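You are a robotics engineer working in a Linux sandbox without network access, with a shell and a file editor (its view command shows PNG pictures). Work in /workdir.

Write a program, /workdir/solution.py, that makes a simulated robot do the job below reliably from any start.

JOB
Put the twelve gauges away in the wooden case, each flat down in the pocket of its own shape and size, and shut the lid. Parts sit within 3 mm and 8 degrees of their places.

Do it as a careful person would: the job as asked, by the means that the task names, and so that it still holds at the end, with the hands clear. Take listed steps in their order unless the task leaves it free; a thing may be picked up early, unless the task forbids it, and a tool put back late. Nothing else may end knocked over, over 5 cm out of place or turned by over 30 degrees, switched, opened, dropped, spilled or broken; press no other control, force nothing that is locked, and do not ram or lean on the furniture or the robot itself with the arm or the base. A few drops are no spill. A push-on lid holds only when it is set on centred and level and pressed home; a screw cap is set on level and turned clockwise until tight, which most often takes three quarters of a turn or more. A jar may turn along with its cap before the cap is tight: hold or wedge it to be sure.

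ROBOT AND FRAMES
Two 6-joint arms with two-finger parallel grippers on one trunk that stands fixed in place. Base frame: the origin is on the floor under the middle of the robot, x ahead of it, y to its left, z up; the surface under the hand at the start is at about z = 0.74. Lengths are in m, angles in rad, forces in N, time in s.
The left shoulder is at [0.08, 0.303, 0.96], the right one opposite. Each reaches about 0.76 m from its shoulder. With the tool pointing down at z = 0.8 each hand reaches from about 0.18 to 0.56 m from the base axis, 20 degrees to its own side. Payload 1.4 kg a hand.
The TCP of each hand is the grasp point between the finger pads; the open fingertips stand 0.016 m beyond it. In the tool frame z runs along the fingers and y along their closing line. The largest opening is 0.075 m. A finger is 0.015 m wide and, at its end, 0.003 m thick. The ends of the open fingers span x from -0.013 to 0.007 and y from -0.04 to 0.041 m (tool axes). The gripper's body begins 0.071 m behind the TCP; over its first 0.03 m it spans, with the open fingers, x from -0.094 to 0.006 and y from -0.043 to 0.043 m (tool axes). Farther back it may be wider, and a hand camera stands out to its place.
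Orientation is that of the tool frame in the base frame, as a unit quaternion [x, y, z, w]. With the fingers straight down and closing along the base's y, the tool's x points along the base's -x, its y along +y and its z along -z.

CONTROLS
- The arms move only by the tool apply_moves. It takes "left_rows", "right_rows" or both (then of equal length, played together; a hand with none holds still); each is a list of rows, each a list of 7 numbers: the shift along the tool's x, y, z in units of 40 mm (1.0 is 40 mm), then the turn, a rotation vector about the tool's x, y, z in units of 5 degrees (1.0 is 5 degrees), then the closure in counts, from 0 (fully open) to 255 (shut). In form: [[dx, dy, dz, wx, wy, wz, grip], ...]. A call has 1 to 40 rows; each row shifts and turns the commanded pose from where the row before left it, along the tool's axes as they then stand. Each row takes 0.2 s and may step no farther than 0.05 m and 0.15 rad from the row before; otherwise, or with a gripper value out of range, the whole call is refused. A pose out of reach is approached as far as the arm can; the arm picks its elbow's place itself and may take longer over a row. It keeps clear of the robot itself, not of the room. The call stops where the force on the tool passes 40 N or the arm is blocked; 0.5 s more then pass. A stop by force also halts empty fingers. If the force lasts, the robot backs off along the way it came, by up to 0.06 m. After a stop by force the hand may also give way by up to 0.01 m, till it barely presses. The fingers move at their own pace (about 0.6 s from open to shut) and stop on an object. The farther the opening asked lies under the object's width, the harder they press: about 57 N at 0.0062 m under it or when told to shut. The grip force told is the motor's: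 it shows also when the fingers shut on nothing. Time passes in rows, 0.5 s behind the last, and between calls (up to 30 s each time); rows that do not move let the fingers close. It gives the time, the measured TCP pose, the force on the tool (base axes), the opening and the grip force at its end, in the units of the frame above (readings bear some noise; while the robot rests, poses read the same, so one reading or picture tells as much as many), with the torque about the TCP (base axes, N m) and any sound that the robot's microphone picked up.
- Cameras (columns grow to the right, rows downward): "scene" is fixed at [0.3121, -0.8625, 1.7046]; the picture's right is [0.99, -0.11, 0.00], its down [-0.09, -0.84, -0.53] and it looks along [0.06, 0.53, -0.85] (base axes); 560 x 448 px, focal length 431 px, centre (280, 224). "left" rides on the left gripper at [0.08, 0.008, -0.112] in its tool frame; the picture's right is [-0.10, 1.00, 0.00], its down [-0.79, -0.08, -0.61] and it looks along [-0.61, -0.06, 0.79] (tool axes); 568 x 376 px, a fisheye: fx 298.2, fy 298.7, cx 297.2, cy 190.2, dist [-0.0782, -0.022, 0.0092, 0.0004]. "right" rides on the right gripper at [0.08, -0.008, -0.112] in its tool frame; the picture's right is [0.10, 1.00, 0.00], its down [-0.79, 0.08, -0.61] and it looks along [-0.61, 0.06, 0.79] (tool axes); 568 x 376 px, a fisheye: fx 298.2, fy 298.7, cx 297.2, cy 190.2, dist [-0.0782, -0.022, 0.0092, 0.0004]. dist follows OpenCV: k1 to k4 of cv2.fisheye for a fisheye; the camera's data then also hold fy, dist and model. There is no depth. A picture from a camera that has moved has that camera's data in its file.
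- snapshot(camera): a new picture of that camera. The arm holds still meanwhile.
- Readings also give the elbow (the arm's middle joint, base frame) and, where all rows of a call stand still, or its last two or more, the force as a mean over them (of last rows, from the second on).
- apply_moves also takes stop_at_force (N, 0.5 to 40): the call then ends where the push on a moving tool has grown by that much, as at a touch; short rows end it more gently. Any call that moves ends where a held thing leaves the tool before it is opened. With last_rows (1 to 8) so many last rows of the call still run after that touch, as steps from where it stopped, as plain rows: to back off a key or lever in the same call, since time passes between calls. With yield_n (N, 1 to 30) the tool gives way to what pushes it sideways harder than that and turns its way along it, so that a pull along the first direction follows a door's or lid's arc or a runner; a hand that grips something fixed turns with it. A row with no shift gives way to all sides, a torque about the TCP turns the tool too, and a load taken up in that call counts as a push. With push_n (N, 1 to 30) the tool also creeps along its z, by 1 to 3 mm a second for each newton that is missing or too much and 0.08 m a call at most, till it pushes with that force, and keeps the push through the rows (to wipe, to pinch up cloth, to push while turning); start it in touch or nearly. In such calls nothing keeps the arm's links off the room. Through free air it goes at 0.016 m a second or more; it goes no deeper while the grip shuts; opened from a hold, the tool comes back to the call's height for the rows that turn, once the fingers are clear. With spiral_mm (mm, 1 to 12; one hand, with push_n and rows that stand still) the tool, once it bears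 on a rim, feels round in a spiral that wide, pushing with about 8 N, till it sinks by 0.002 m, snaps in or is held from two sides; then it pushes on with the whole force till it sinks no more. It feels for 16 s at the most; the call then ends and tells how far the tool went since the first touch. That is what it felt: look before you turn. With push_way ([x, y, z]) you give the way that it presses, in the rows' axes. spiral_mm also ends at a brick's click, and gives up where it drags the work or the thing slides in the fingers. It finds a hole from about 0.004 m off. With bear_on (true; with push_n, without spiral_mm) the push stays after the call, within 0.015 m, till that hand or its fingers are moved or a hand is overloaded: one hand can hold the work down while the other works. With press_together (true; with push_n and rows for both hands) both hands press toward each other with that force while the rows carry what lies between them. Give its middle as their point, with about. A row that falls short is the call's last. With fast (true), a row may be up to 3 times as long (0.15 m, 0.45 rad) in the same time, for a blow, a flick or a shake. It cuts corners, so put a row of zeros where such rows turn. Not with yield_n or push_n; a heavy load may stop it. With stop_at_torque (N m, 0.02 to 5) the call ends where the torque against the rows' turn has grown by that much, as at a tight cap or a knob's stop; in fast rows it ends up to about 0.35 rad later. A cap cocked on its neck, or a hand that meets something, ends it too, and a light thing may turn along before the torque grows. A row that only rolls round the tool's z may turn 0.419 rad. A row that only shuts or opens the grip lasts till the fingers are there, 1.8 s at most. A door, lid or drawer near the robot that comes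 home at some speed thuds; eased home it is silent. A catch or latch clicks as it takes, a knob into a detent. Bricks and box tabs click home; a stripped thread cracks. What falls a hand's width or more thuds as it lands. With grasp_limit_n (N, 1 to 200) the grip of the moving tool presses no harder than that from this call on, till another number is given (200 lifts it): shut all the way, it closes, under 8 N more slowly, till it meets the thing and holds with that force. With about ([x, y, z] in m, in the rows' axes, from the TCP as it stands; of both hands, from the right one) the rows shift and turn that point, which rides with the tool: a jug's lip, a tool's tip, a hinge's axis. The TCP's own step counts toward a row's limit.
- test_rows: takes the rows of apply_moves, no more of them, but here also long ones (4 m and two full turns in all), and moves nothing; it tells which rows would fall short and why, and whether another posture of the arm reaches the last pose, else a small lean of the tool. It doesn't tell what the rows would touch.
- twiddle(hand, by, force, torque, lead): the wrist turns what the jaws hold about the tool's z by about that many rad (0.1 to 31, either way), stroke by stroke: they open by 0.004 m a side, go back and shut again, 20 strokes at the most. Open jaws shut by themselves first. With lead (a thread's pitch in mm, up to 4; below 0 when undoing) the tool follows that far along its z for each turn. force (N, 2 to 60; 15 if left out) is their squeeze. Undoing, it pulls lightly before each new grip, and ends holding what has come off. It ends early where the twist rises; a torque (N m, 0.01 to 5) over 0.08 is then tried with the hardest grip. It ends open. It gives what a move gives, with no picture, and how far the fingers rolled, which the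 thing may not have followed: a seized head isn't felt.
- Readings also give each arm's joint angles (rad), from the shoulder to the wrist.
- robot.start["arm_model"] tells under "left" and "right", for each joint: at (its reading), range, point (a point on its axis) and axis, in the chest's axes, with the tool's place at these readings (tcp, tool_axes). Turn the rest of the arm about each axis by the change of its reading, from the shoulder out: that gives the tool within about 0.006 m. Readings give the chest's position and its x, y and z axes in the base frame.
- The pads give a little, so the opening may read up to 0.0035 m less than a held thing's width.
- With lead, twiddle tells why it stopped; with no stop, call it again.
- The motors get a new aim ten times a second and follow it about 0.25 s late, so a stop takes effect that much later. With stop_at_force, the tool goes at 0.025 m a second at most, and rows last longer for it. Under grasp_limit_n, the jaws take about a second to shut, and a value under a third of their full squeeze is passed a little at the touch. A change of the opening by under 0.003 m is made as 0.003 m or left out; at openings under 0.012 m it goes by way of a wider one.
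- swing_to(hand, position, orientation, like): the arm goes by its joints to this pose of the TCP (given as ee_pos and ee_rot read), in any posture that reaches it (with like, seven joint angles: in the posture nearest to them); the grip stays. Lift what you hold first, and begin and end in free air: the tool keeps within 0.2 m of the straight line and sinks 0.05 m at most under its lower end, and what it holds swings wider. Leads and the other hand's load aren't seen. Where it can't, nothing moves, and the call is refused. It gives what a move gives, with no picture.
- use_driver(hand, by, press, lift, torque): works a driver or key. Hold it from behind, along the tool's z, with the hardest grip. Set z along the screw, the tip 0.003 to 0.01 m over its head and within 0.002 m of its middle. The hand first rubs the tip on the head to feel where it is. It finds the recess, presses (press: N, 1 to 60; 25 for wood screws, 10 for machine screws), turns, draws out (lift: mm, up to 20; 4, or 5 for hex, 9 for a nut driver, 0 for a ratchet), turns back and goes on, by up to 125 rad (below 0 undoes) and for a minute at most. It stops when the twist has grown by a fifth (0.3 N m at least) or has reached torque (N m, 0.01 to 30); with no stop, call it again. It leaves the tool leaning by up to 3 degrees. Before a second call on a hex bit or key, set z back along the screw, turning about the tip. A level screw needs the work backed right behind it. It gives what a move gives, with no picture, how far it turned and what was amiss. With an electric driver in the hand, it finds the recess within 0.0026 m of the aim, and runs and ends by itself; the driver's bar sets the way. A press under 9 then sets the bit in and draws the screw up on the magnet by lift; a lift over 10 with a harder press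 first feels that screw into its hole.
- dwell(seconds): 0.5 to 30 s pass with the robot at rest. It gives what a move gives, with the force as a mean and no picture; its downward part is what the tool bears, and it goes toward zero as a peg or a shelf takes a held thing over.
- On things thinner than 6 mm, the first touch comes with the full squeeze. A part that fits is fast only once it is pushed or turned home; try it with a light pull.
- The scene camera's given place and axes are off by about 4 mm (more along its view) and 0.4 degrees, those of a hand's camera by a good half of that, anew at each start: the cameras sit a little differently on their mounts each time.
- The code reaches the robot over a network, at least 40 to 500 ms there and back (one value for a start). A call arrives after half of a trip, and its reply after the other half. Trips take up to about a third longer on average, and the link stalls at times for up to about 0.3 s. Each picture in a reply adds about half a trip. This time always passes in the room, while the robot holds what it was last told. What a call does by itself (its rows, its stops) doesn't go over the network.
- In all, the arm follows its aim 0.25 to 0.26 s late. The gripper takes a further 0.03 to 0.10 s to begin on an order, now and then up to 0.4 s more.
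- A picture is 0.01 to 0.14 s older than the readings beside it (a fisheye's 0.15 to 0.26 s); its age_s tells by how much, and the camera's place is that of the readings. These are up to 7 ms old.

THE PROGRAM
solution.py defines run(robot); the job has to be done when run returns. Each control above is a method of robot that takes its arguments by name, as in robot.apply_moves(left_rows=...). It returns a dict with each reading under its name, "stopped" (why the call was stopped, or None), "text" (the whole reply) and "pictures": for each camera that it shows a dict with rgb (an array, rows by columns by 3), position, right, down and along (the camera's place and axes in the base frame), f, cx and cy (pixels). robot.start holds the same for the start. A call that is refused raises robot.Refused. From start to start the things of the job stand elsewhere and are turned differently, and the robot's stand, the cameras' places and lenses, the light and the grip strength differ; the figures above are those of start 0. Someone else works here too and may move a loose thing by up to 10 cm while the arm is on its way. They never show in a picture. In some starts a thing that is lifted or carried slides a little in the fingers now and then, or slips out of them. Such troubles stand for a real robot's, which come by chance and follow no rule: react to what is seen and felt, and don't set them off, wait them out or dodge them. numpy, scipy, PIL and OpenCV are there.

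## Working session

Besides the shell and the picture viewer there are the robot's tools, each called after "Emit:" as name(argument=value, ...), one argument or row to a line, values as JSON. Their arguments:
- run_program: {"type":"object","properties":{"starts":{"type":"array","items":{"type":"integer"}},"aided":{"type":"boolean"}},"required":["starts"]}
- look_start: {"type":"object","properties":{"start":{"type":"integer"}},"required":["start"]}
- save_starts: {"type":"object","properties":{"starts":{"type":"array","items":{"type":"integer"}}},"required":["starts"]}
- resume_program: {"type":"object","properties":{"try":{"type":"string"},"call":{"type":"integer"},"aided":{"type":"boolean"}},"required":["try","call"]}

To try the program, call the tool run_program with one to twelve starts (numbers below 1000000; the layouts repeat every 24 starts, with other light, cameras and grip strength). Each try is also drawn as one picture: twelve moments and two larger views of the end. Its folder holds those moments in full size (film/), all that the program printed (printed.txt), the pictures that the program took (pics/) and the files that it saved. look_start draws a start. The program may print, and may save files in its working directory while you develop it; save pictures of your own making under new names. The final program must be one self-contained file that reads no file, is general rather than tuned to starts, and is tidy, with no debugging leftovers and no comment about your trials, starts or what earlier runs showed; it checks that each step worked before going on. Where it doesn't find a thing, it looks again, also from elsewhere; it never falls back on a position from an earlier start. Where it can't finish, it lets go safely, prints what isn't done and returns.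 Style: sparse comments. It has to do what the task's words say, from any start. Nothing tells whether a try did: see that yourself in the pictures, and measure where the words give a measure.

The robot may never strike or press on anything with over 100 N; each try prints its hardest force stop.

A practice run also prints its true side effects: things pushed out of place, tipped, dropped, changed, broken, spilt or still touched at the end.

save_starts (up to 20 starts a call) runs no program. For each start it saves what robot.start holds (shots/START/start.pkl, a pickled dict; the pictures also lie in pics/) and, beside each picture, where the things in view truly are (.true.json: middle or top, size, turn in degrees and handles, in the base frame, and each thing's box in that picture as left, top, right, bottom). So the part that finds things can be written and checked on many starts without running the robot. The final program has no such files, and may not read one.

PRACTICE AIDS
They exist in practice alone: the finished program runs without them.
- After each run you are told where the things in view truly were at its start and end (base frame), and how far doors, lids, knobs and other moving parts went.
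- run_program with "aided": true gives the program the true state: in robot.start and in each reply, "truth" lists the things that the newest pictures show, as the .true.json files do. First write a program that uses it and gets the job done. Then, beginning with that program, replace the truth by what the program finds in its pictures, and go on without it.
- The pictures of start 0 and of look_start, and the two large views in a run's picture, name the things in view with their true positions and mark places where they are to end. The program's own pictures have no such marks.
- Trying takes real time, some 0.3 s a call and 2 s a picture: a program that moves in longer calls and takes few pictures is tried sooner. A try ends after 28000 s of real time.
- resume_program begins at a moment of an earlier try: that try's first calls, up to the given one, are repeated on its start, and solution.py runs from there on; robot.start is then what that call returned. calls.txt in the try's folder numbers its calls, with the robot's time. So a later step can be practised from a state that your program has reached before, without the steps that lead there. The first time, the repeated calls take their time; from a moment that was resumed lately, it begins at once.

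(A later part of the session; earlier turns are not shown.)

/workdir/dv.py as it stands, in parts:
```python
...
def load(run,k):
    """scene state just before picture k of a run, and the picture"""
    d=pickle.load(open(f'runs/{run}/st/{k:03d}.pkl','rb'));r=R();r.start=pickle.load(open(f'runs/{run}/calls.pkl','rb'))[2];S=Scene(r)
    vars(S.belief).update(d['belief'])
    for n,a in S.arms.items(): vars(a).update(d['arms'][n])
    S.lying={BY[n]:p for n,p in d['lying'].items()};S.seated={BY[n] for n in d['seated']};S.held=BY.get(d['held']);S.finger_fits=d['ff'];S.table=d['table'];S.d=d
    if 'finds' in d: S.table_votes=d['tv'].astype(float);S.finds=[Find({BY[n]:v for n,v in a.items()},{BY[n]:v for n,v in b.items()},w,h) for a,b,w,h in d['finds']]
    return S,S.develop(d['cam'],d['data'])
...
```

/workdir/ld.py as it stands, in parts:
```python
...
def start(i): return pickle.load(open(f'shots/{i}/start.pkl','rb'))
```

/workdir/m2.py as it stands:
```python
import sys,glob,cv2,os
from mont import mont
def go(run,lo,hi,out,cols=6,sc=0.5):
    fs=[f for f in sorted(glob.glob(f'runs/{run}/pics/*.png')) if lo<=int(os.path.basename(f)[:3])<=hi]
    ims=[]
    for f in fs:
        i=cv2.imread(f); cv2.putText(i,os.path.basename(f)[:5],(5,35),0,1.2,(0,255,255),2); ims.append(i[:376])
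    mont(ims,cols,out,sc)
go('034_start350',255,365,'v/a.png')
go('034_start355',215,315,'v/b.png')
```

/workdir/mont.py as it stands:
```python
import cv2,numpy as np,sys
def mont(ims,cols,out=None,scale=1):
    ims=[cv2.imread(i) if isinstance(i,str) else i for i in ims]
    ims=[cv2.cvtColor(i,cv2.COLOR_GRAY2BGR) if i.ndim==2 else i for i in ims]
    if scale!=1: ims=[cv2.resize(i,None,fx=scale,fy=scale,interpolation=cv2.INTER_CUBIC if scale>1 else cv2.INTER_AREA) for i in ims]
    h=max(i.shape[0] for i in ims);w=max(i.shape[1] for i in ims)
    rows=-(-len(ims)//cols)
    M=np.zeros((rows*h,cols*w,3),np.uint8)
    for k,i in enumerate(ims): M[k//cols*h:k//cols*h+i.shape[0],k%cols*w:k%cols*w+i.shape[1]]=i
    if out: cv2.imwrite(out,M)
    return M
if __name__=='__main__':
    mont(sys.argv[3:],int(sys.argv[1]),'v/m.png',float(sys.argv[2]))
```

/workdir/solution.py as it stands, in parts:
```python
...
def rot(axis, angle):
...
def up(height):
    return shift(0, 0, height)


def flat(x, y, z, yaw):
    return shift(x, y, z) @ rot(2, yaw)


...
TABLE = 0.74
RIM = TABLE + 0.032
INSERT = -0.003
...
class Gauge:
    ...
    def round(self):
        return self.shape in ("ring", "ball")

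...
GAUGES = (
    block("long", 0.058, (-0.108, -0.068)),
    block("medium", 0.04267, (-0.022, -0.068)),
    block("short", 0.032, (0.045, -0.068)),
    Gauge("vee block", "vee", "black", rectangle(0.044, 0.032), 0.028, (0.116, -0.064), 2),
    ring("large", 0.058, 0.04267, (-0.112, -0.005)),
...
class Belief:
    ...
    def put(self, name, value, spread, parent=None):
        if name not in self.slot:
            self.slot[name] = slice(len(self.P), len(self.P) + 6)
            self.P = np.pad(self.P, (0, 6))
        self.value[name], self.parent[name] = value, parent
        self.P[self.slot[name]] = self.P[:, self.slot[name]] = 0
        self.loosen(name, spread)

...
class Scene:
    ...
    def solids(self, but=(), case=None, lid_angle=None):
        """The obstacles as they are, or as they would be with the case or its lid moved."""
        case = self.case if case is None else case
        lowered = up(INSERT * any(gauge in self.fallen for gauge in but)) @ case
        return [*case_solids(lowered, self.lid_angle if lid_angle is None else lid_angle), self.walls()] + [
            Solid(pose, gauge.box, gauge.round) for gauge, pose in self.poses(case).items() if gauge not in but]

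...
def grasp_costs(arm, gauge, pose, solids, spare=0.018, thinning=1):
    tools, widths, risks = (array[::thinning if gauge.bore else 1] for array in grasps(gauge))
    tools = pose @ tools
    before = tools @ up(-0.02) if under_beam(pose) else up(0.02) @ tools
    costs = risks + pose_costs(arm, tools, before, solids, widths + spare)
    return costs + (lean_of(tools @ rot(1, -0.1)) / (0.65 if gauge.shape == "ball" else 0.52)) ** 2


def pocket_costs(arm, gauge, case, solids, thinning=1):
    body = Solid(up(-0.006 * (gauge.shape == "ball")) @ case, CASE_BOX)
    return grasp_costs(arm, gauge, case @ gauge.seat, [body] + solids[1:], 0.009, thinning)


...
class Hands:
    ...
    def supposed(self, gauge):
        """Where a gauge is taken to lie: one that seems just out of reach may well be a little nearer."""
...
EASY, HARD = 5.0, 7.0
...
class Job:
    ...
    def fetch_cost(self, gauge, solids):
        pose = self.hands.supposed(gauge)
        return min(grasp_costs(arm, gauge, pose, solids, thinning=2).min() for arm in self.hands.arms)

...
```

View /workdir/v/a.png

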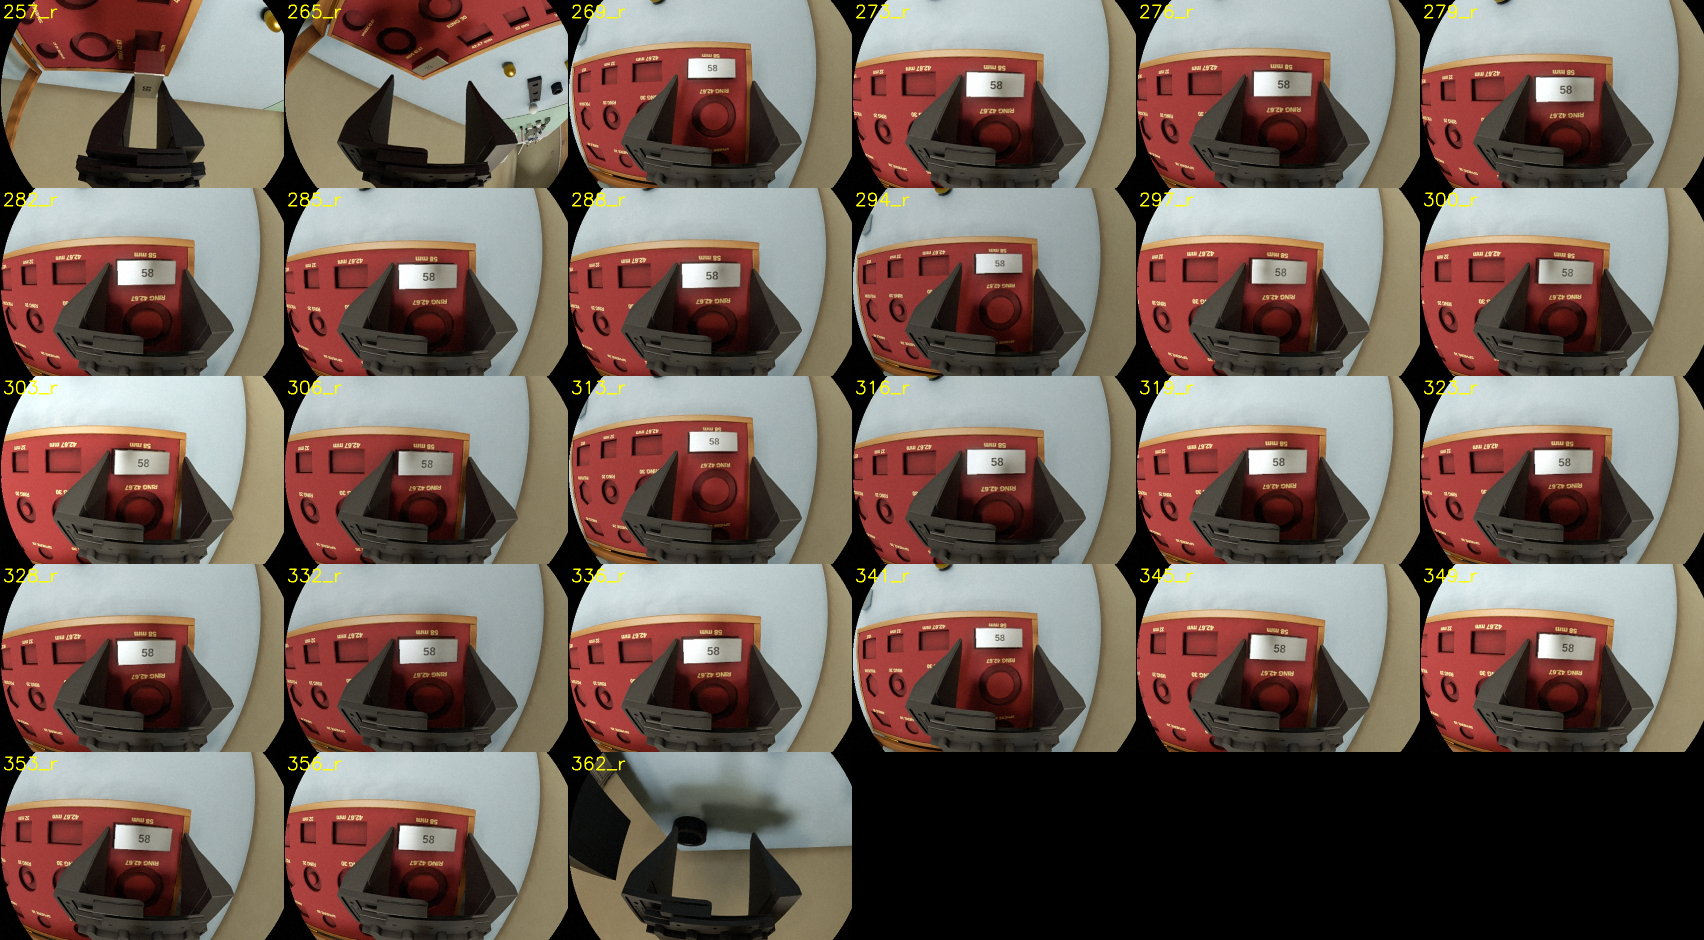

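View /workdir/v/b.png

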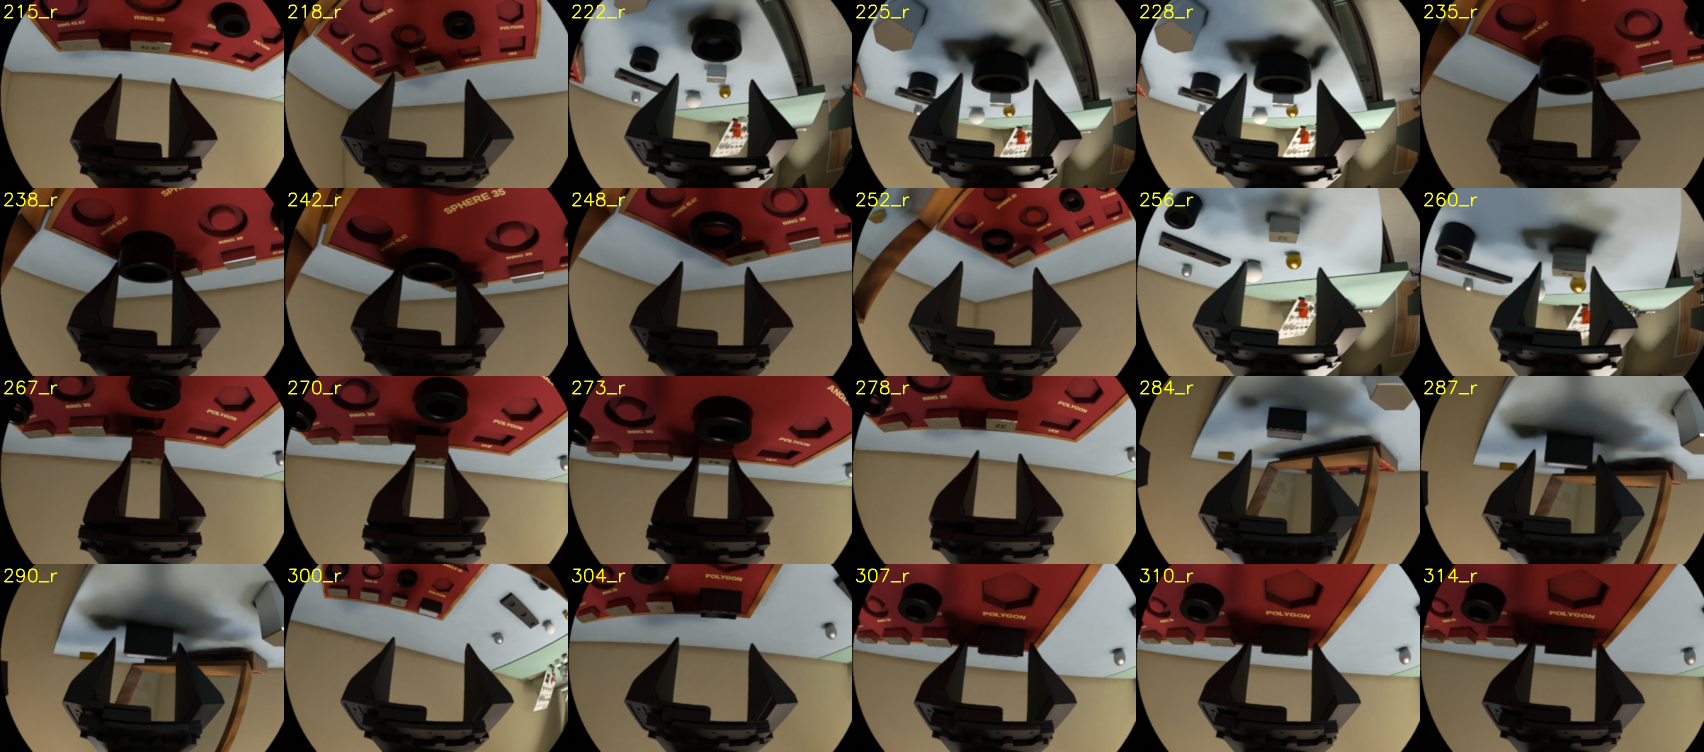

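```bash
cd /workdir; cat > t94.py <<'E'
import pickle,glob,numpy as np
import solution as S
from solution import *
from m2 import go
go('034_start355',310,345,'v/b.png',4,0.75)
st=pickle.load(open(sorted(glob.glob('shots/*/start.pkl'))[0],'rb'))
class R: start=st; Refused=RuntimeError
job=Job(R()); sc=job.scene
print([k for k in sc.__dict__], TABLE,RIM,INSERT,HARD,EASY)
vee=[g for g in GAUGES if 'vee' in g.name][0]
for yaw in (96,-84):
    case=flat(0.638,-0.336,RIM,np.radians(yaw)); print(yaw,(case@vee.seat)[:3,3],vee.depth,vee.height)
E
timeout 60 python3 t94.py; sed -n 1060,1099p solution.py; sed -n 2400,2441p solution.py; sed -n 2321,2393p solution.py; cat dev/r2.py | head -60; grep -n "def level" -A8 solution.py; sed -n 1878,1902p solution.py
```

```text
['robot', 'belief', 'arms', 'mounts', 'finger_fits', 'finds', 'lying', 'certain', 'seated', 'held', 'lost', 'fallen', 'table_votes', 'covered', 'table', 'open_view'] 0.74 0.772 -0.003 7.0 5.0
96 [ 0.6895241  -0.21394564  0.76      ] 0.009 0.028
-84 [ 0.5864759  -0.45805436  0.76      ] 0.009 0.028
                self.poses[match.gauge] = match.pose
        self.weight += weight
        self.sharpest = max(0.8 * self.sharpest, weight)


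class Scene:
    def __init__(self, robot):
        self.robot = robot
        self.belief = Belief()
        self.arms = {name: Arm(robot, name, self.belief) for name in SIDES}
        self.arms["left"].other, self.arms["right"].other = self.arms["right"], self.arms["left"]
        self.mounts, self.finger_fits = {}, dict.fromkeys(SIDES, 0)
        self.finds, self.lying, self.certain, self.seated, self.held = [], {}, set(), set(), None
        self.lost, self.fallen = {}, {}
        self.table_votes, self.covered = np.zeros((2, *FLOOR.shape[:2]))
        self.table, self.open_view = None, {}
        pictures = robot.start["pictures"]
        self.belief.put("scene camera", camera_pose(pictures["scene"]), [0.003, 0.003, 0.006, 0.005, 0.005, 0.005])
        for name, arm in self.arms.items():
            self.mounts[name] = inv(forward(arm.nominal, arm.reading)) @ camera_pose(pictures[name])
            self.belief.put(arm.camera, self.mounts[name], [0.0014, 0.0014, 0.0028, 0.004, 0.004, 0.004], name)
        for name in ("case", "room"):
            self.belief.put(name, np.eye(4), np.zeros(6))
        self.belief.put("lid", lid_frame(LID_OPEN), [0, 0, 0, 0.04, 0, 0], "case")

    @property
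    def case(self):
        return self.belief.pose("case")

    @property
    def lid_angle(self):
        lid = self.belief.value["lid"]
        return np.arctan2(lid[1, 2], lid[1, 1])

    @property
    def unseated(self):
        return [gauge for gauge in GAUGES if gauge not in self.seated]

    def poses(self, case):
        return self.lying | {gauge: case @ gauge.seat for gauge in GAUGES if gauge in self.seated}
class Job:
    def __init__(self, robot):
        self.scene = Scene(robot)
        self.hands = Hands(self.scene)
        self.lid, self.slider = Lid(self.hands), Slider(self.hands)
        self.failures = dict.fromkeys(GAUGES, 0)
        self.order, self.pressing = GAUGES, set()
        self.lowest_lid = LID_AJAR

    @property
    def home(self):
        return self.scene.belief.pose("room")

    def near_home(self):
        off = inv(self.home) @ self.scene.case
        return norm(off[:2, 3]) < 0.033 and abs(yaw_of(off)) < 0.33

    def begin(self):
        """Find the case, if need be with the hands raised and turned to other parts of the table."""
        scene, cameras = self.scene, ("scene", *SIDES)
        pictures = [scene.develop(camera, scene.robot.start["pictures"][camera]) for camera in cameras]
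        for arm in self.hands.arms:
            arm.hold_here()
        swings = [0.0, 0.6, -0.5]
        while not scene.find_case(pictures):
            if not swings:
                raise Trouble("the case is not to be seen")
            swing = swings.pop(0) * np.eye(6)[0]
            for arm in self.hands.arms:
                arm.follow([PARKED[arm.side] + arm.side * swing], 0.5)
            pictures = [scene.snap(camera) for camera in cameras]
        scene.track_lid(pictures[0], 0.3)
        for picture in pictures:
            scene.survey(picture)

    def pocket_cost(self, gauge, case, solids):
        return min(pocket_costs(arm, gauge, case, solids, 2).min() for arm in self.hands.arms)

    def fetch_cost(self, gauge, solids):
        pose = self.hands.supposed(gauge)
        return min(grasp_costs(arm, gauge, pose, solids, thinning=2).min() for arm in self.hands.arms)

    def loads(self, handle):
        """How much of the weight the hand takes, how much is left on the table, and where that bears."""
        seated = list(self.scene.seated)
        lift = min(2 + 0.4 * sum(gauge.weight for gauge in seated), 8)
        weights = np.array([CASE_WEIGHT, -lift] + [gauge.weight for gauge in seated])
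        places = raised([CASE_BALANCE, handle[:2, 3]] + [gauge.pocket for gauge in seated], 0)
        return lift, weights.sum(), weights @ places / weights.sum()

    def plan(self, goal):
        scene, options = self.scene, []
        for frame, width, risk in self.handles():
            poses = dragged(scene.case, goal, self.loads(frame)[2], frame[:3, 3])
            gains = displacement(scene.case, goal) - displacement(poses, goal) - 0.002 * np.arange(len(poses))
            gains[1:] *= np.cumprod(self.fits(poses[1:]))
            for last in range(gains.argmax(), 0, -3):
                cost, arm, hold = self.posture(frame, width, poses[:last + 1])
                if cost < np.inf:
                    options.append((gains[last] * np.exp(-0.1 * (cost + risk)), arm, hold, width, poses[1:last + 1]))
        if not options:
            raise Trouble("the case cannot be slid any nearer to its goal")
        return max(options, key=lambda option: option[0])[1:]

    def drag(self, arm, tools, lift, weight):
        """Lead the tool through poses, pulling harder for as long as it lags."""
        force, width = 0.8 * weight * unit((tools[0] - arm.pose)[:3, 3] * [1, 1, 0]), arm.opening
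        index = stops = 0
        for _ in range(len(tools) + 10):
            arm.exert(force + lift * UP)
            try:
                arm.follow([arm.solve(tools[index])], 0.1)
            except Trouble:
                stops += 1
            lag = (tools[index] - arm.pose)[:3, 3] * [1, 1, 0]
            if stops > 3 or abs(arm.opening - width) > 0.004 or index == len(tools) - 1 and norm(lag) < 0.007:
                return
            force += WRIST_SPRING * lag * min(1, 0.012 / norm(lag))
            force *= min(1, 26 / norm(force))
            index = min(index + (norm(lag) < 0.02), len(tools) - 1)

    def stroke(self, goal):
        scene, hands = self.scene, self.hands
        arm, hold, width, path = self.plan(goal)
        path = inv(scene.case) @ path
        self.failures += 1
        arm.asked_opening = width + 0.016
        hands.go(arm, up(0.035) @ scene.case @ hold)
        scene.look(arm.name)
        hands.close_in(arm, lambda: scene.case @ hold, UP, lambda picture: None)
        arm.jaws(0)
        if abs(arm.opening - width) > 0.004:
            raise Trouble("the grip has missed the case")
        start, hold = scene.case, inv(scene.case) @ arm.pose
        try:
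            self.drag(arm, start @ path @ hold, *self.loads(hold)[:2])
        finally:
            arm.exert()
            arm.hold_here()
            turned = rot(2, yaw_of(arm.pose @ inv(hold)))
            self.belief.value["case"] = shift(*(arm.pose - turned @ hold)[:2, 3], RIM) @ turned
            self.belief.loosen("case", on_table(0.01, 0.08))
            arm.jaws(width + 0.014)
            arm.slide(up(0.035) @ arm.pose, 0.2)
            for camera in ("scene", arm.name):
                scene.look(camera)
        if displacement(scene.case, goal) > displacement(start, goal) - 0.002:
            raise Trouble("the case has not come any nearer to its goal")
        self.failures = 0


# ---------------------------------------------------------------- the job

EASY, HARD = 5.0, 7.0
REGRASP = 2.5
_sp=Hands.seek_pocket;_sm=Scene.seat_match;_F={};_blind=set()
def _badseek(self,seat):
    g,S,arm=self.scene.held,self.scene,self.arm
    if not _F:
        _F['rng']=r=np.random.default_rng(int(abs(S.case[0,3])*1e6));_F['todo']=[GAUGES[i] for i in r.permutation(9)[:3]];_F['blind']=_F['todo'][:2]
    if g not in _F['todo']: return _sp(self,seat)
    _F['todo'].remove(g);a=_F['rng'].uniform(0,6.28);off=shift(.0045*np.cos(a),.0045*np.sin(a),0)
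    self.lower(arm.aimed@inv(arm.pose)@self.holding(S.case@seat@off,g.depth),0.005);log('== FAULT',g.name,g in _F['blind'])
    if g in _F['blind']: _blind.add(g)
    return True
def _badmatch(self,p,g):
    v=_sm(self,p,g)
    if g in _blind: _blind.remove(g);return 1.0
    return v
Hands.seek_pocket=_badseek;Scene.seat_match=_badmatch;LIMIT[:]=[3000,24]
1230:    def level(self, point):
1231-        """The height of what a thing at this place lies on."""
1232-        if inset(rectangle(0.33, 0.21), carry(inv(self.case), point[None])[0]) < 0:
1233-            return TABLE
1234-        return RIM + (INSERT if self.lid_angle > 0.3 else LID_BOX[1][2])
1235-
1236-    def gauge_fitter(self, picture, gauge, pose):
1237-        eye, level = picture.pose[:3, 3], self.level(gauge.middle(pose))
1238-        hulls = self.gauge_hulls([gauge, REST]) + (self.case_hulls() if level == TABLE else self.lid_hulls())
    def way_out(self, arm, tool, distance, but=()):
        """The shift by which the tool best leaves a pose, or comes to it."""
        back = -tool[:3, 2]
        ways = np.array([UP, back + UP, back, back - 0.35 * UP, [1, 0, 0.6]])
        ways = distance * unit(ways - np.outer(ways @ tool[:3, 1], tool[:3, 1]))
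        q = inverse(arm.base, shift(*ways.T) @ tool)
        gaps = Space(arm, self.scene.solids(but), arm.asked_opening or arm.opening).clearance(q)
        ease = arm.reaches(q, 0.03) + 0.03 * np.minimum(q[:, 2], 0.7)
        return ways[np.argmax(np.minimum(gaps, 0.012) + ease - 0.0005 * np.arange(len(ways)))]

    def close_in(self, arm, target, away, observe, tolerance=GRASP_TOLERANCE):
        """Bring the open hand to a target that each new picture pins down better."""
        goal = target()
        for attempt in range(6):
            if norm((arm.pose - arm.aimed)[:3, 3]) > 0.02:
                raise Trouble("something holds the hand up")
            arm.approach(goal, unit(away) * (0.014 if attempt else 0.03), pace=0.07)
            observe(self.scene.look(arm.name))
            miss = to_vector(inv(arm.pose) @ target())
            if np.all(np.abs(miss) < tolerance):
                return
            goal = arm.aimed @ from_vector(miss * min(0.85, 0.008 / norm(miss[:3])))
        if np.any(np.abs(miss) > 2 * tolerance):
            raise Trouble("the hand does not get to its place")
```

View /workdir/v/b.png

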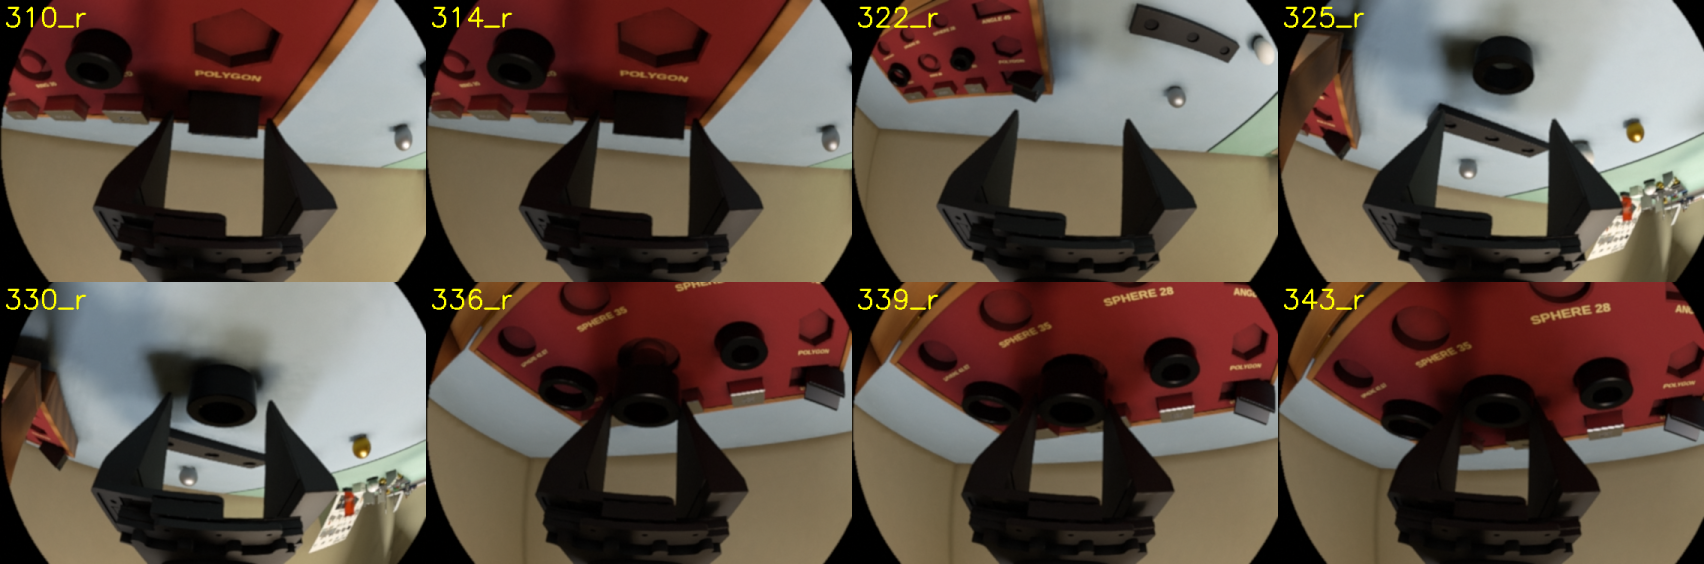

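```bash
cd /workdir; cat > t94.py <<'E'
import pickle,glob,numpy as np
from solution import *
st=pickle.load(open(sorted(glob.glob('shots/*/start.pkl'))[0],'rb'))
class R: start=st; Refused=RuntimeError
job=Job(R()); sc=job.scene
vee=[g for g in GAUGES if 'vee' in g.name][0]
case=flat(0.638,-0.336,RIM,np.radians(96))
for n in('case','room'): sc.belief.put(n,case,np.zeros(6))
sc.table=np.array([[0.25,-0.8],[0.85,-0.8],[0.85,0.3],[0.25,0.3]])
sc.covered[:]=1
for seated in ([g for g in GAUGES if g.name.split()[-1]=='block' and g is not vee],[g for g in GAUGES if g is not vee]):
  sc.seated=set(seated)
  for tilt in (0,-5,-10,-14,-20):
    out=[]
    for dx in (-0.03,-0.015,-0.005,0,0.005,0.01):
      for dz in (0,-0.004):
        pose=flat(0.689+dx,-0.199,0.781+dz,np.radians(96))@rot(1,np.radians(tilt))@up(-0.014)
        sc.lying={vee:pose}; sc.fallen={vee:pose}
        out.append(round(float(job.fetch_cost(vee,sc.solids([vee]))),1))
    pose=flat(0.689,-0.199,0.781,np.radians(96))@rot(1,np.radians(tilt))@up(-0.014); sc.lying={vee:pose}; sc.fallen={vee:pose}
    start=np.array([grasp_costs(a,vee,job.hands.supposed(vee),sc.solids([vee])).min(0) for a in job.hands.arms])
    print(len(seated),tilt,out,start.round(1).tolist())
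print([pocket_costs(a,vee,case,sc.solids([vee]),2).min(0) for a in job.hands.arms])
E
timeout 60 python3 t94.py; cat dev/r1.py | head -30; cat final.py; grep -n "GRASP_TOLERANCE =" -A1 solution.py
```

```text
3 0 [1.8, 2.1, 2.1, 2.4, 2.3, 2.6, 2.5, 2.8, 2.5, 2.9, 2.7, 3.0] [[inf, inf, inf, inf, inf, inf, inf, inf, inf, inf, inf, inf, inf, inf, inf, inf, inf, inf, inf, inf, inf, inf, inf, inf, inf, inf, inf, inf, inf, inf, inf, inf, inf, inf, inf, inf, inf, inf, inf, inf, inf, inf, inf, inf, inf, inf, inf, inf, inf, inf, inf, inf, inf, inf, inf, inf, inf, inf, inf, inf, inf, inf, inf, inf, inf, inf, inf, inf, inf, inf, inf, inf, inf, inf, inf, inf, inf, inf, inf, inf, inf, inf, inf, inf, inf, inf, inf, inf, inf, inf, inf, inf, inf, inf, inf, inf, inf, inf, inf, inf], [inf, inf, inf, inf, inf, inf, inf, inf, inf, inf, inf, inf, inf, inf, inf, inf, inf, inf, inf, inf, inf, inf, inf, inf, inf, inf, inf, inf, inf, inf, inf, inf, inf, inf, inf, inf, inf, inf, inf, inf, inf, inf, inf, inf, inf, inf, inf, inf, inf, inf, inf, inf, inf, inf, inf, inf, inf, inf, inf, inf, inf, inf, inf, inf, inf, inf, inf, inf, inf, 2.5, 2.9, 3.5, 5.0, inf, 3.9, 4.8, 8.1, inf, inf, inf, inf, inf, inf, inf, inf, inf, inf, inf, inf, inf, inf, 7.2, inf, inf, inf, inf, inf, inf, inf, inf]]
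3 -5 [2.0, 2.8, 2.3, 3.1, 2.5, 3.3, 2.7, 3.5, 2.7, 3.5, 2.8, 3.6] [[inf, inf, inf, inf, inf, inf, inf, inf, inf, inf, inf, inf, inf, inf, inf, inf, inf, inf, inf, inf, inf, inf, inf, inf, inf, inf, inf, inf, inf, inf, inf, inf, inf, inf, inf, inf, inf, inf, inf, inf, inf, inf, inf, inf, inf, inf, inf, inf, inf, inf, inf, inf, inf, inf, inf, inf, inf, inf, inf, inf, inf, inf, inf, inf, inf, inf, inf, inf, inf, inf, inf, inf, inf, inf, inf, inf, inf, inf, inf, inf, inf, inf, inf, inf, inf, inf, inf, inf, inf, inf, inf, inf, inf, inf, inf, inf, inf, inf, inf, inf], [inf, inf, inf, inf, inf, inf, inf, inf, inf, inf, inf, inf, inf, inf, inf, inf, inf, inf, inf, inf, inf, inf, inf, inf, inf, inf, inf, inf, inf, inf, inf, inf, inf, inf, inf, inf, inf, inf, inf, inf, inf, inf, inf, inf, inf, inf, inf, inf, inf, inf, inf, inf, inf, inf, inf, inf, inf, inf, inf, inf, inf, inf, inf, inf, inf, inf, inf, inf, inf, 2.7, 3.1, 3.6, 5.0, inf, 4.1, 4.8, 8.1, inf, inf, inf, inf, inf, inf, inf, inf, inf, inf, inf, inf, inf, inf, 7.3, inf, inf, inf, inf, inf, inf, inf, inf]]
3 -10 [2.5, 4.6, 2.8, 4.9, 3.0, 5.1, 3.2, 5.3, 3.2, 5.3, 3.3, 5.4] [[inf, inf, inf, inf, inf, inf, inf, inf, inf, inf, inf, inf, inf, inf, inf, inf, inf, inf, inf, inf, inf, inf, inf, inf, inf, inf, inf, inf, inf, inf, inf, inf, inf, inf, inf, inf, inf, inf, inf, inf, inf, inf, inf, inf, inf, inf, inf, inf, inf, inf, inf, inf, inf, inf, inf, inf, inf, inf, inf, inf, inf, inf, inf, inf, inf, inf, inf, inf, inf, inf, inf, inf, inf, inf, inf, inf, inf, inf, inf, inf, inf, inf, inf, inf, inf, inf, inf, inf, inf, inf, inf, inf, inf, inf, inf, inf, inf, inf, inf, inf], [inf, inf, inf, inf, inf, inf, inf, inf, inf, inf, inf, inf, inf, inf, inf, inf, inf, inf, inf, inf, inf, inf, inf, inf, inf, inf, inf, inf, inf, inf, inf, inf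, inf, inf, inf, inf, inf, inf, inf, inf, inf, inf, inf, inf, inf, inf, inf, inf, inf, inf, inf, inf, inf, inf, inf, inf, inf, inf, inf, inf, inf, inf, inf, inf, inf, inf, inf, inf, 3.4, 3.2, 3.6, 4.0, 5.1, inf, 4.6, 5.0, 8.3, inf, inf, inf, inf, inf, inf, inf, inf, inf, inf, inf, inf, inf, inf, 7.5, inf, inf, inf, inf, inf, inf, inf, inf]]
3 -14 [3.4, inf, 3.8, inf, 3.9, inf, 4.1, inf, 4.1, inf, 4.2, inf] [[inf, inf, inf, inf, inf, inf, inf, inf, inf, inf, inf, inf, inf, inf, inf, inf, inf, inf, inf, inf, inf, inf, inf, inf, inf, inf, inf, inf, inf, inf, inf, inf, inf, inf, inf, inf, inf, inf, inf, inf, inf, inf, inf, inf, inf, inf, inf, inf, inf, inf, inf, inf, inf, inf, inf, inf, inf, inf, inf, inf, inf, inf, inf, inf, inf, inf, inf, inf, inf, inf, inf, inf, inf, inf, inf, inf, inf, inf, inf, inf, inf, inf, inf, inf, inf, inf, inf, inf, inf, inf, inf, inf, inf, inf, inf, inf, inf, inf, inf, inf], [inf, inf, inf, inf, inf, inf, inf, inf, inf, inf, inf, inf, inf, inf, inf, inf, inf, inf, inf, inf, inf, inf, inf, inf, inf, inf, inf, inf, inf, inf, inf, inf, inf, inf, inf, inf, inf, inf, inf, inf, inf, inf, inf, inf, inf, inf, inf, inf, inf, inf, inf, inf, inf, inf, inf, inf, inf, inf, inf, inf, inf, inf, inf, inf, inf, inf, inf, inf, 4.2, 4.1, 4.5, 4.9, 5.4, inf, 5.5, 5.9, 8.5, inf, inf, inf, inf, inf, inf, inf, inf, inf, inf, inf, inf, inf, inf, 7.8, inf, inf, inf, inf, inf, inf, inf, inf]]
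3 -20 [inf, inf, inf, inf, inf, inf, inf, inf, inf, inf, inf, inf] [[inf, inf, inf, inf, inf, inf, inf, inf, inf, inf, inf, inf, inf, inf, inf, inf, inf, inf, inf, inf, inf, inf, inf, inf, inf, inf, inf, inf, inf, inf, inf, inf, inf, inf, inf, inf, inf, inf, inf, inf, inf, inf, inf, inf, inf, inf, inf, inf, inf, inf, inf, inf, inf, inf, inf, inf, inf, inf, inf, inf, inf, inf, inf, inf, inf, inf, inf, inf, inf, inf, inf, inf, inf, inf, inf, inf, inf, inf, inf, inf, inf, inf, inf, inf, inf, inf, inf, inf, inf, inf, inf, inf, inf, inf, inf, inf, inf, inf, inf, inf], [inf, inf, inf, inf, inf, inf, inf, inf, inf, inf, inf, inf, inf, inf, inf, inf, inf, inf, inf, inf, inf, inf, inf, inf, inf, inf, inf, inf, inf, inf, inf, inf, inf, inf, inf, inf, inf, inf, inf, inf, inf, inf, inf, inf, inf, inf, inf, inf, inf, inf, inf, inf, inf, inf, inf, inf, inf, inf, inf, inf, inf, inf, inf, inf, inf, inf, inf, inf, inf, inf, inf, inf, inf, inf, inf, inf, inf, inf, inf, inf, inf, inf, inf, inf, inf, inf, inf, inf, inf, inf, inf, inf, inf, inf, inf, inf, inf, inf, inf, inf]]
11 0 [1.9, 2.4, 2.1, 2.4, 2.3, 2.6, 2.5, 2.8, 2.5, 2.9, 2.7, 3.0] [[inf, inf, inf, inf, inf, inf, inf, inf, inf, inf, inf, inf, inf, inf, inf, inf, inf, inf, inf, inf, inf, inf, inf, inf, inf, inf, inf, inf, inf, inf, inf, inf, inf, inf, inf, inf, inf, inf, inf, inf, inf, inf, inf, inf, inf, inf, inf, inf, inf, inf, inf, inf, inf, inf, inf, inf, inf, inf, inf, inf, inf, inf, inf, inf, inf, inf, inf, inf, inf, inf, inf, inf, inf, inf, inf, inf, inf, inf, inf, inf, inf, inf, inf, inf, inf, inf, inf, inf, inf, inf, inf, inf, inf, inf, inf, inf, inf, inf, inf, inf], [inf, inf, inf, inf, inf, inf, inf, inf, inf, inf, inf, inf, inf, inf, inf, inf, inf, inf, inf, inf, inf, inf, inf, inf, inf, inf, inf, inf, inf, inf, inf, inf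, inf, inf, inf, inf, inf, inf, inf, inf, inf, inf, inf, inf, inf, inf, inf, inf, inf, inf, inf, inf, inf, inf, inf, inf, inf, inf, inf, inf, inf, inf, inf, inf, inf, inf, inf, inf, inf, 2.5, 2.9, 3.5, inf, inf, 3.9, 4.8, 8.4, inf, inf, inf, inf, inf, inf, inf, inf, inf, inf, inf, inf, inf, inf, 7.2, inf, inf, inf, inf, inf, inf, inf, inf]]
11 -5 [2.3, 2.9, 2.3, 3.1, 2.5, 3.3, 2.7, 3.5, 2.7, 3.5, 2.8, 3.6] [[inf, inf, inf, inf, inf, inf, inf, inf, inf, inf, inf, inf, inf, inf, inf, inf, inf, inf, inf, inf, inf, inf, inf, inf, inf, inf, inf, inf, inf, inf, inf, inf, inf, inf, inf, inf, inf, inf, inf, inf, inf, inf, inf, inf, inf, inf, inf, inf, inf, inf, inf, inf, inf, inf, inf, inf, inf, inf, inf, inf, inf, inf, inf, inf, inf, inf, inf, inf, inf, inf, inf, inf, inf, inf, inf, inf, inf, inf, inf, inf, inf, inf, inf, inf, inf, inf, inf, inf, inf, inf, inf, inf, inf, inf, inf, inf, inf, inf, inf, inf], [inf, inf, inf, inf, inf, inf, inf, inf, inf, inf, inf, inf, inf, inf, inf, inf, inf, inf, inf, inf, inf, inf, inf, inf, inf, inf, inf, inf, inf, inf, inf, inf, inf, inf, inf, inf, inf, inf, inf, inf, inf, inf, inf, inf, inf, inf, inf, inf, inf, inf, inf, inf, inf, inf, inf, inf, inf, inf, inf, inf, inf, inf, inf, inf, inf, inf, inf, inf, inf, 2.7, 3.1, 3.6, inf, inf, 4.1, 4.8, 8.5, inf, inf, inf, inf, inf, inf, inf, inf, inf, inf, inf, inf, inf, inf, 7.3, inf, inf, inf, inf, inf, inf, inf, inf]]
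11 -10 [2.8, 4.6, 2.8, 4.9, 3.0, 5.1, 3.2, 5.3, 3.2, 5.3, 3.3, 5.4] [[inf, inf, inf, inf, inf, inf, inf, inf, inf, inf, inf, inf, inf, inf, inf, inf, inf, inf, inf, inf, inf, inf, inf, inf, inf, inf, inf, inf, inf, inf, inf, inf, inf, inf, inf, inf, inf, inf, inf, inf, inf, inf, inf, inf, inf, inf, inf, inf, inf, inf, inf, inf, inf, inf, inf, inf, inf, inf, inf, inf, inf, inf, inf, inf, inf, inf, inf, inf, inf, inf, inf, inf, inf, inf, inf, inf, inf, inf, inf, inf, inf, inf, inf, inf, inf, inf, inf, inf, inf, inf, inf, inf, inf, inf, inf, inf, inf, inf, inf, inf], [inf, inf, inf, inf, inf, inf, inf, inf, inf, inf, inf, inf, inf, inf, inf, inf, inf, inf, inf, inf, inf, inf, inf, inf, inf, inf, inf, inf, inf, inf, inf, inf, inf, inf, inf, inf, inf, inf, inf, inf, inf, inf, inf, inf, inf, inf, inf, inf, inf, inf, inf, inf, inf, inf, inf, inf, inf, inf, inf, inf, inf, inf, inf, inf, inf, inf, inf, inf, 3.4, 3.2, 3.6, 4.0, inf, inf, 4.6, 5.0, inf, inf, inf, inf, inf, inf, inf, inf, inf, inf, inf, inf, inf, inf, inf, 7.5, inf, inf, inf, inf, inf, inf, inf, inf]]
11 -14 [3.4, inf, 3.8, inf, 3.9, inf, 4.1, inf, 4.1, inf, 4.2, inf] [[inf, inf, inf, inf, inf, inf, inf, inf, inf, inf, inf, inf, inf, inf, inf, inf, inf, inf, inf, inf, inf, inf, inf, inf, inf, inf, inf, inf, inf, inf, inf, inf, inf, inf, inf, inf, inf, inf, inf, inf, inf, inf, inf, inf, inf, inf, inf, inf, inf, inf, inf, inf, inf, inf, inf, inf, inf, inf, inf, inf, inf, inf, inf, inf, inf, inf, inf, inf, inf, inf, inf, inf, inf, inf, inf, inf, inf, inf, inf, inf, inf, inf, inf, inf, inf, inf, inf, inf, inf, inf, inf, inf, inf, inf, inf, inf, inf, inf, inf, inf], [inf, inf, inf, inf, inf, inf, inf, inf, inf, inf, inf, inf, inf, inf, inf, inf, inf, inf, inf, inf, inf, inf, inf, inf, inf, inf, inf, inf, inf, inf, inf, inf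, inf, inf, inf, inf, inf, inf, inf, inf, inf, inf, inf, inf, inf, inf, inf, inf, inf, inf, inf, inf, inf, inf, inf, inf, inf, inf, inf, inf, inf, inf, inf, inf, inf, inf, inf, inf, 4.2, 4.1, 4.5, 4.9, inf, inf, 5.5, 5.9, inf, inf, inf, inf, inf, inf, inf, inf, inf, inf, inf, inf, inf, inf, inf, 7.8, inf, inf, inf, inf, inf, inf, inf, inf]]
11 -20 [inf, inf, inf, inf, inf, inf, inf, inf, inf, inf, inf, inf] [[inf, inf, inf, inf, inf, inf, inf, inf, inf, inf, inf, inf, inf, inf, inf, inf, inf, inf, inf, inf, inf, inf, inf, inf, inf, inf, inf, inf, inf, inf, inf, inf, inf, inf, inf, inf, inf, inf, inf, inf, inf, inf, inf, inf, inf, inf, inf, inf, inf, inf, inf, inf, inf, inf, inf, inf, inf, inf, inf, inf, inf, inf, inf, inf, inf, inf, inf, inf, inf, inf, inf, inf, inf, inf, inf, inf, inf, inf, inf, inf, inf, inf, inf, inf, inf, inf, inf, inf, inf, inf, inf, inf, inf, inf, inf, inf, inf, inf, inf, inf], [inf, inf, inf, inf, inf, inf, inf, inf, inf, inf, inf, inf, inf, inf, inf, inf, inf, inf, inf, inf, inf, inf, inf, inf, inf, inf, inf, inf, inf, inf, inf, inf, inf, inf, inf, inf, inf, inf, inf, inf, inf, inf, inf, inf, inf, inf, inf, inf, inf, inf, inf, inf, inf, inf, inf, inf, inf, inf, inf, inf, inf, inf, inf, inf, inf, inf, inf, inf, inf, inf, inf, inf, inf, inf, inf, inf, inf, inf, inf, inf, inf, inf, inf, inf, inf, inf, inf, inf, inf, inf, inf, inf, inf, inf, inf, inf, inf, inf, inf, inf]]
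[array([inf, inf, inf, inf, inf, inf, inf, inf, inf, inf, inf, inf, inf,
       inf, inf, inf, inf, inf, inf, inf, inf, inf, inf, inf, inf, inf,
       inf, inf, inf, inf, inf, inf, inf, inf, inf, inf, inf, inf, inf,
       inf, inf, inf, inf, inf, inf, inf, inf, inf, inf, inf, inf, inf,
       inf, inf, inf, inf, inf, inf, inf, inf, inf, inf, inf, inf, inf,
       inf, inf, inf, inf, inf, inf, inf, inf, inf, inf, inf, inf, inf,
       inf, inf, inf, inf, inf, inf, inf, inf, inf, inf, inf, inf, inf,
       inf, inf, inf, inf, inf, inf, inf, inf, inf]), array([       inf,        inf,        inf,        inf,        inf,
              inf,        inf,        inf,        inf,        inf,
              inf,        inf,        inf,        inf,        inf,
              inf,        inf,        inf,        inf,        inf,
              inf,        inf,        inf,        inf,        inf,
              inf,        inf,        inf,        inf,        inf,
              inf,        inf,        inf,        inf,        inf,
              inf,        inf,        inf,        inf,        inf,
              inf,        inf,        inf,        inf,        inf,
              inf,        inf,        inf,        inf,        inf,
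              inf,        inf,        inf,        inf,        inf,
              inf,        inf,        inf,        inf,        inf,
              inf,        inf,        inf,        inf,        inf,
              inf,        inf,        inf, 5.70941144, 5.62299796,
       5.97816077, 6.35822176,        inf,        inf, 6.97755051,
       7.35811947,        inf,        inf,        inf,        inf,
              inf,        inf,        inf,        inf,        inf,
              inf,        inf,        inf,        inf,        inf,
              inf,        inf,        inf,        inf,        inf,
              inf,        inf,        inf,        inf,        inf])]
ab=lambda g:''.join(w[0] for w in g.name.split())
def true_offset(g,seat):
    return true_pose(g) is not None and 'gauge case' in _LOG[3].truth and to_vector(inv(true_case()@seat)@true_pose(g))[:3]*1e3
def report(S):
    for g in S.unseated+[REST]:
        Q=true_pose(g)
        if g not in S.lying: out.append('-'+ab(g));continue
        if Q is None: continue
        Q=S.case@inv(true_case())@Q;d=norm((Q-S.lying[g])[:3,3])*1e3;y=0 if g.round else abs(np.degrees(wrap(yaw_of(Q)-yaw_of(S.lying[g]),2*np.pi/g.turns)))
        if d>12 or y>10: out.append('!%s %.0fmm %.0fdeg'%(ab(g),d,y))
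    return ' '.join(out)
_run=run;_J=[];_ji=Job.__init__
def _jinit(s,r): _ji(s,r);_J.append(s)
Job.__init__=_jinit
def run(robot):
    try: _run(Spy(robot))
    except Exception: log('CRASH',_tb.format_exc());print('CRASH',len(_J[0].scene.seated))
    J=_J[0];log('== end',len(J.scene.seated),np.degrees(J.scene.lid_angle),report(J.scene))
"""writes the clean solution.py"""
import re,ast,build
s=build.text()
s=re.sub(r'(?m)^ +log\(.*\)\n','',s.replace("""                    except MISHAPS as trouble:
                        log('TROUBLE', where(trouble))
""","""                    except MISHAPS:
                        continue
"""))
for a,b in (('*how, cost))','*how))'),('kind, spot, cost = min(','kind, spot = min(')):
    assert s.count(a)==1;s=s.replace(a,b)
print('unused',build.check(s));tree=ast.parse(s)
attrs={n.attr for n in ast.walk(tree) if isinstance(n,ast.Attribute) and isinstance(n.ctx,ast.Load)}
for c in ast.walk(tree):
    if isinstance(c,ast.ClassDef):
        for f in c.body:
            if isinstance(f,ast.FunctionDef) and f.name not in attrs and not f.name.startswith('__'): print('unused method',c.name,f.name)
    if isinstance(c,ast.Attribute) and isinstance(c.ctx,ast.Store) and c.attr not in attrs: print('unused attr',c.attr)
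    if isinstance(c,ast.FunctionDef):
        st={n.id for n in ast.walk(c) if isinstance(n,ast.Name) and isinstance(n.ctx,ast.Store)}|{a.arg for a in c.args.args};ld={n.id for n in ast.walk(c) if isinstance(n,ast.Name) and isinstance(n.ctx,ast.Load)}
        if st-ld-{'_','self'}: print('unused local',c.name,st-ld-{'_','self'})
L=s.split('\n');print(len(L),'lines; long:',[(i+1,len(l)) for i,l in enumerate(L) if len(l)>120])
open('solution.py','w').write(s)
1682:GRASP_TOLERANCE = np.array([0.003, 0.003, 0.002, 0.03, 0.04, 0.04])
1683-SPHERE_TOLERANCE = np.array([0.003, 0.003, 0.0017, 0.1, 0.1, 0.1])
```

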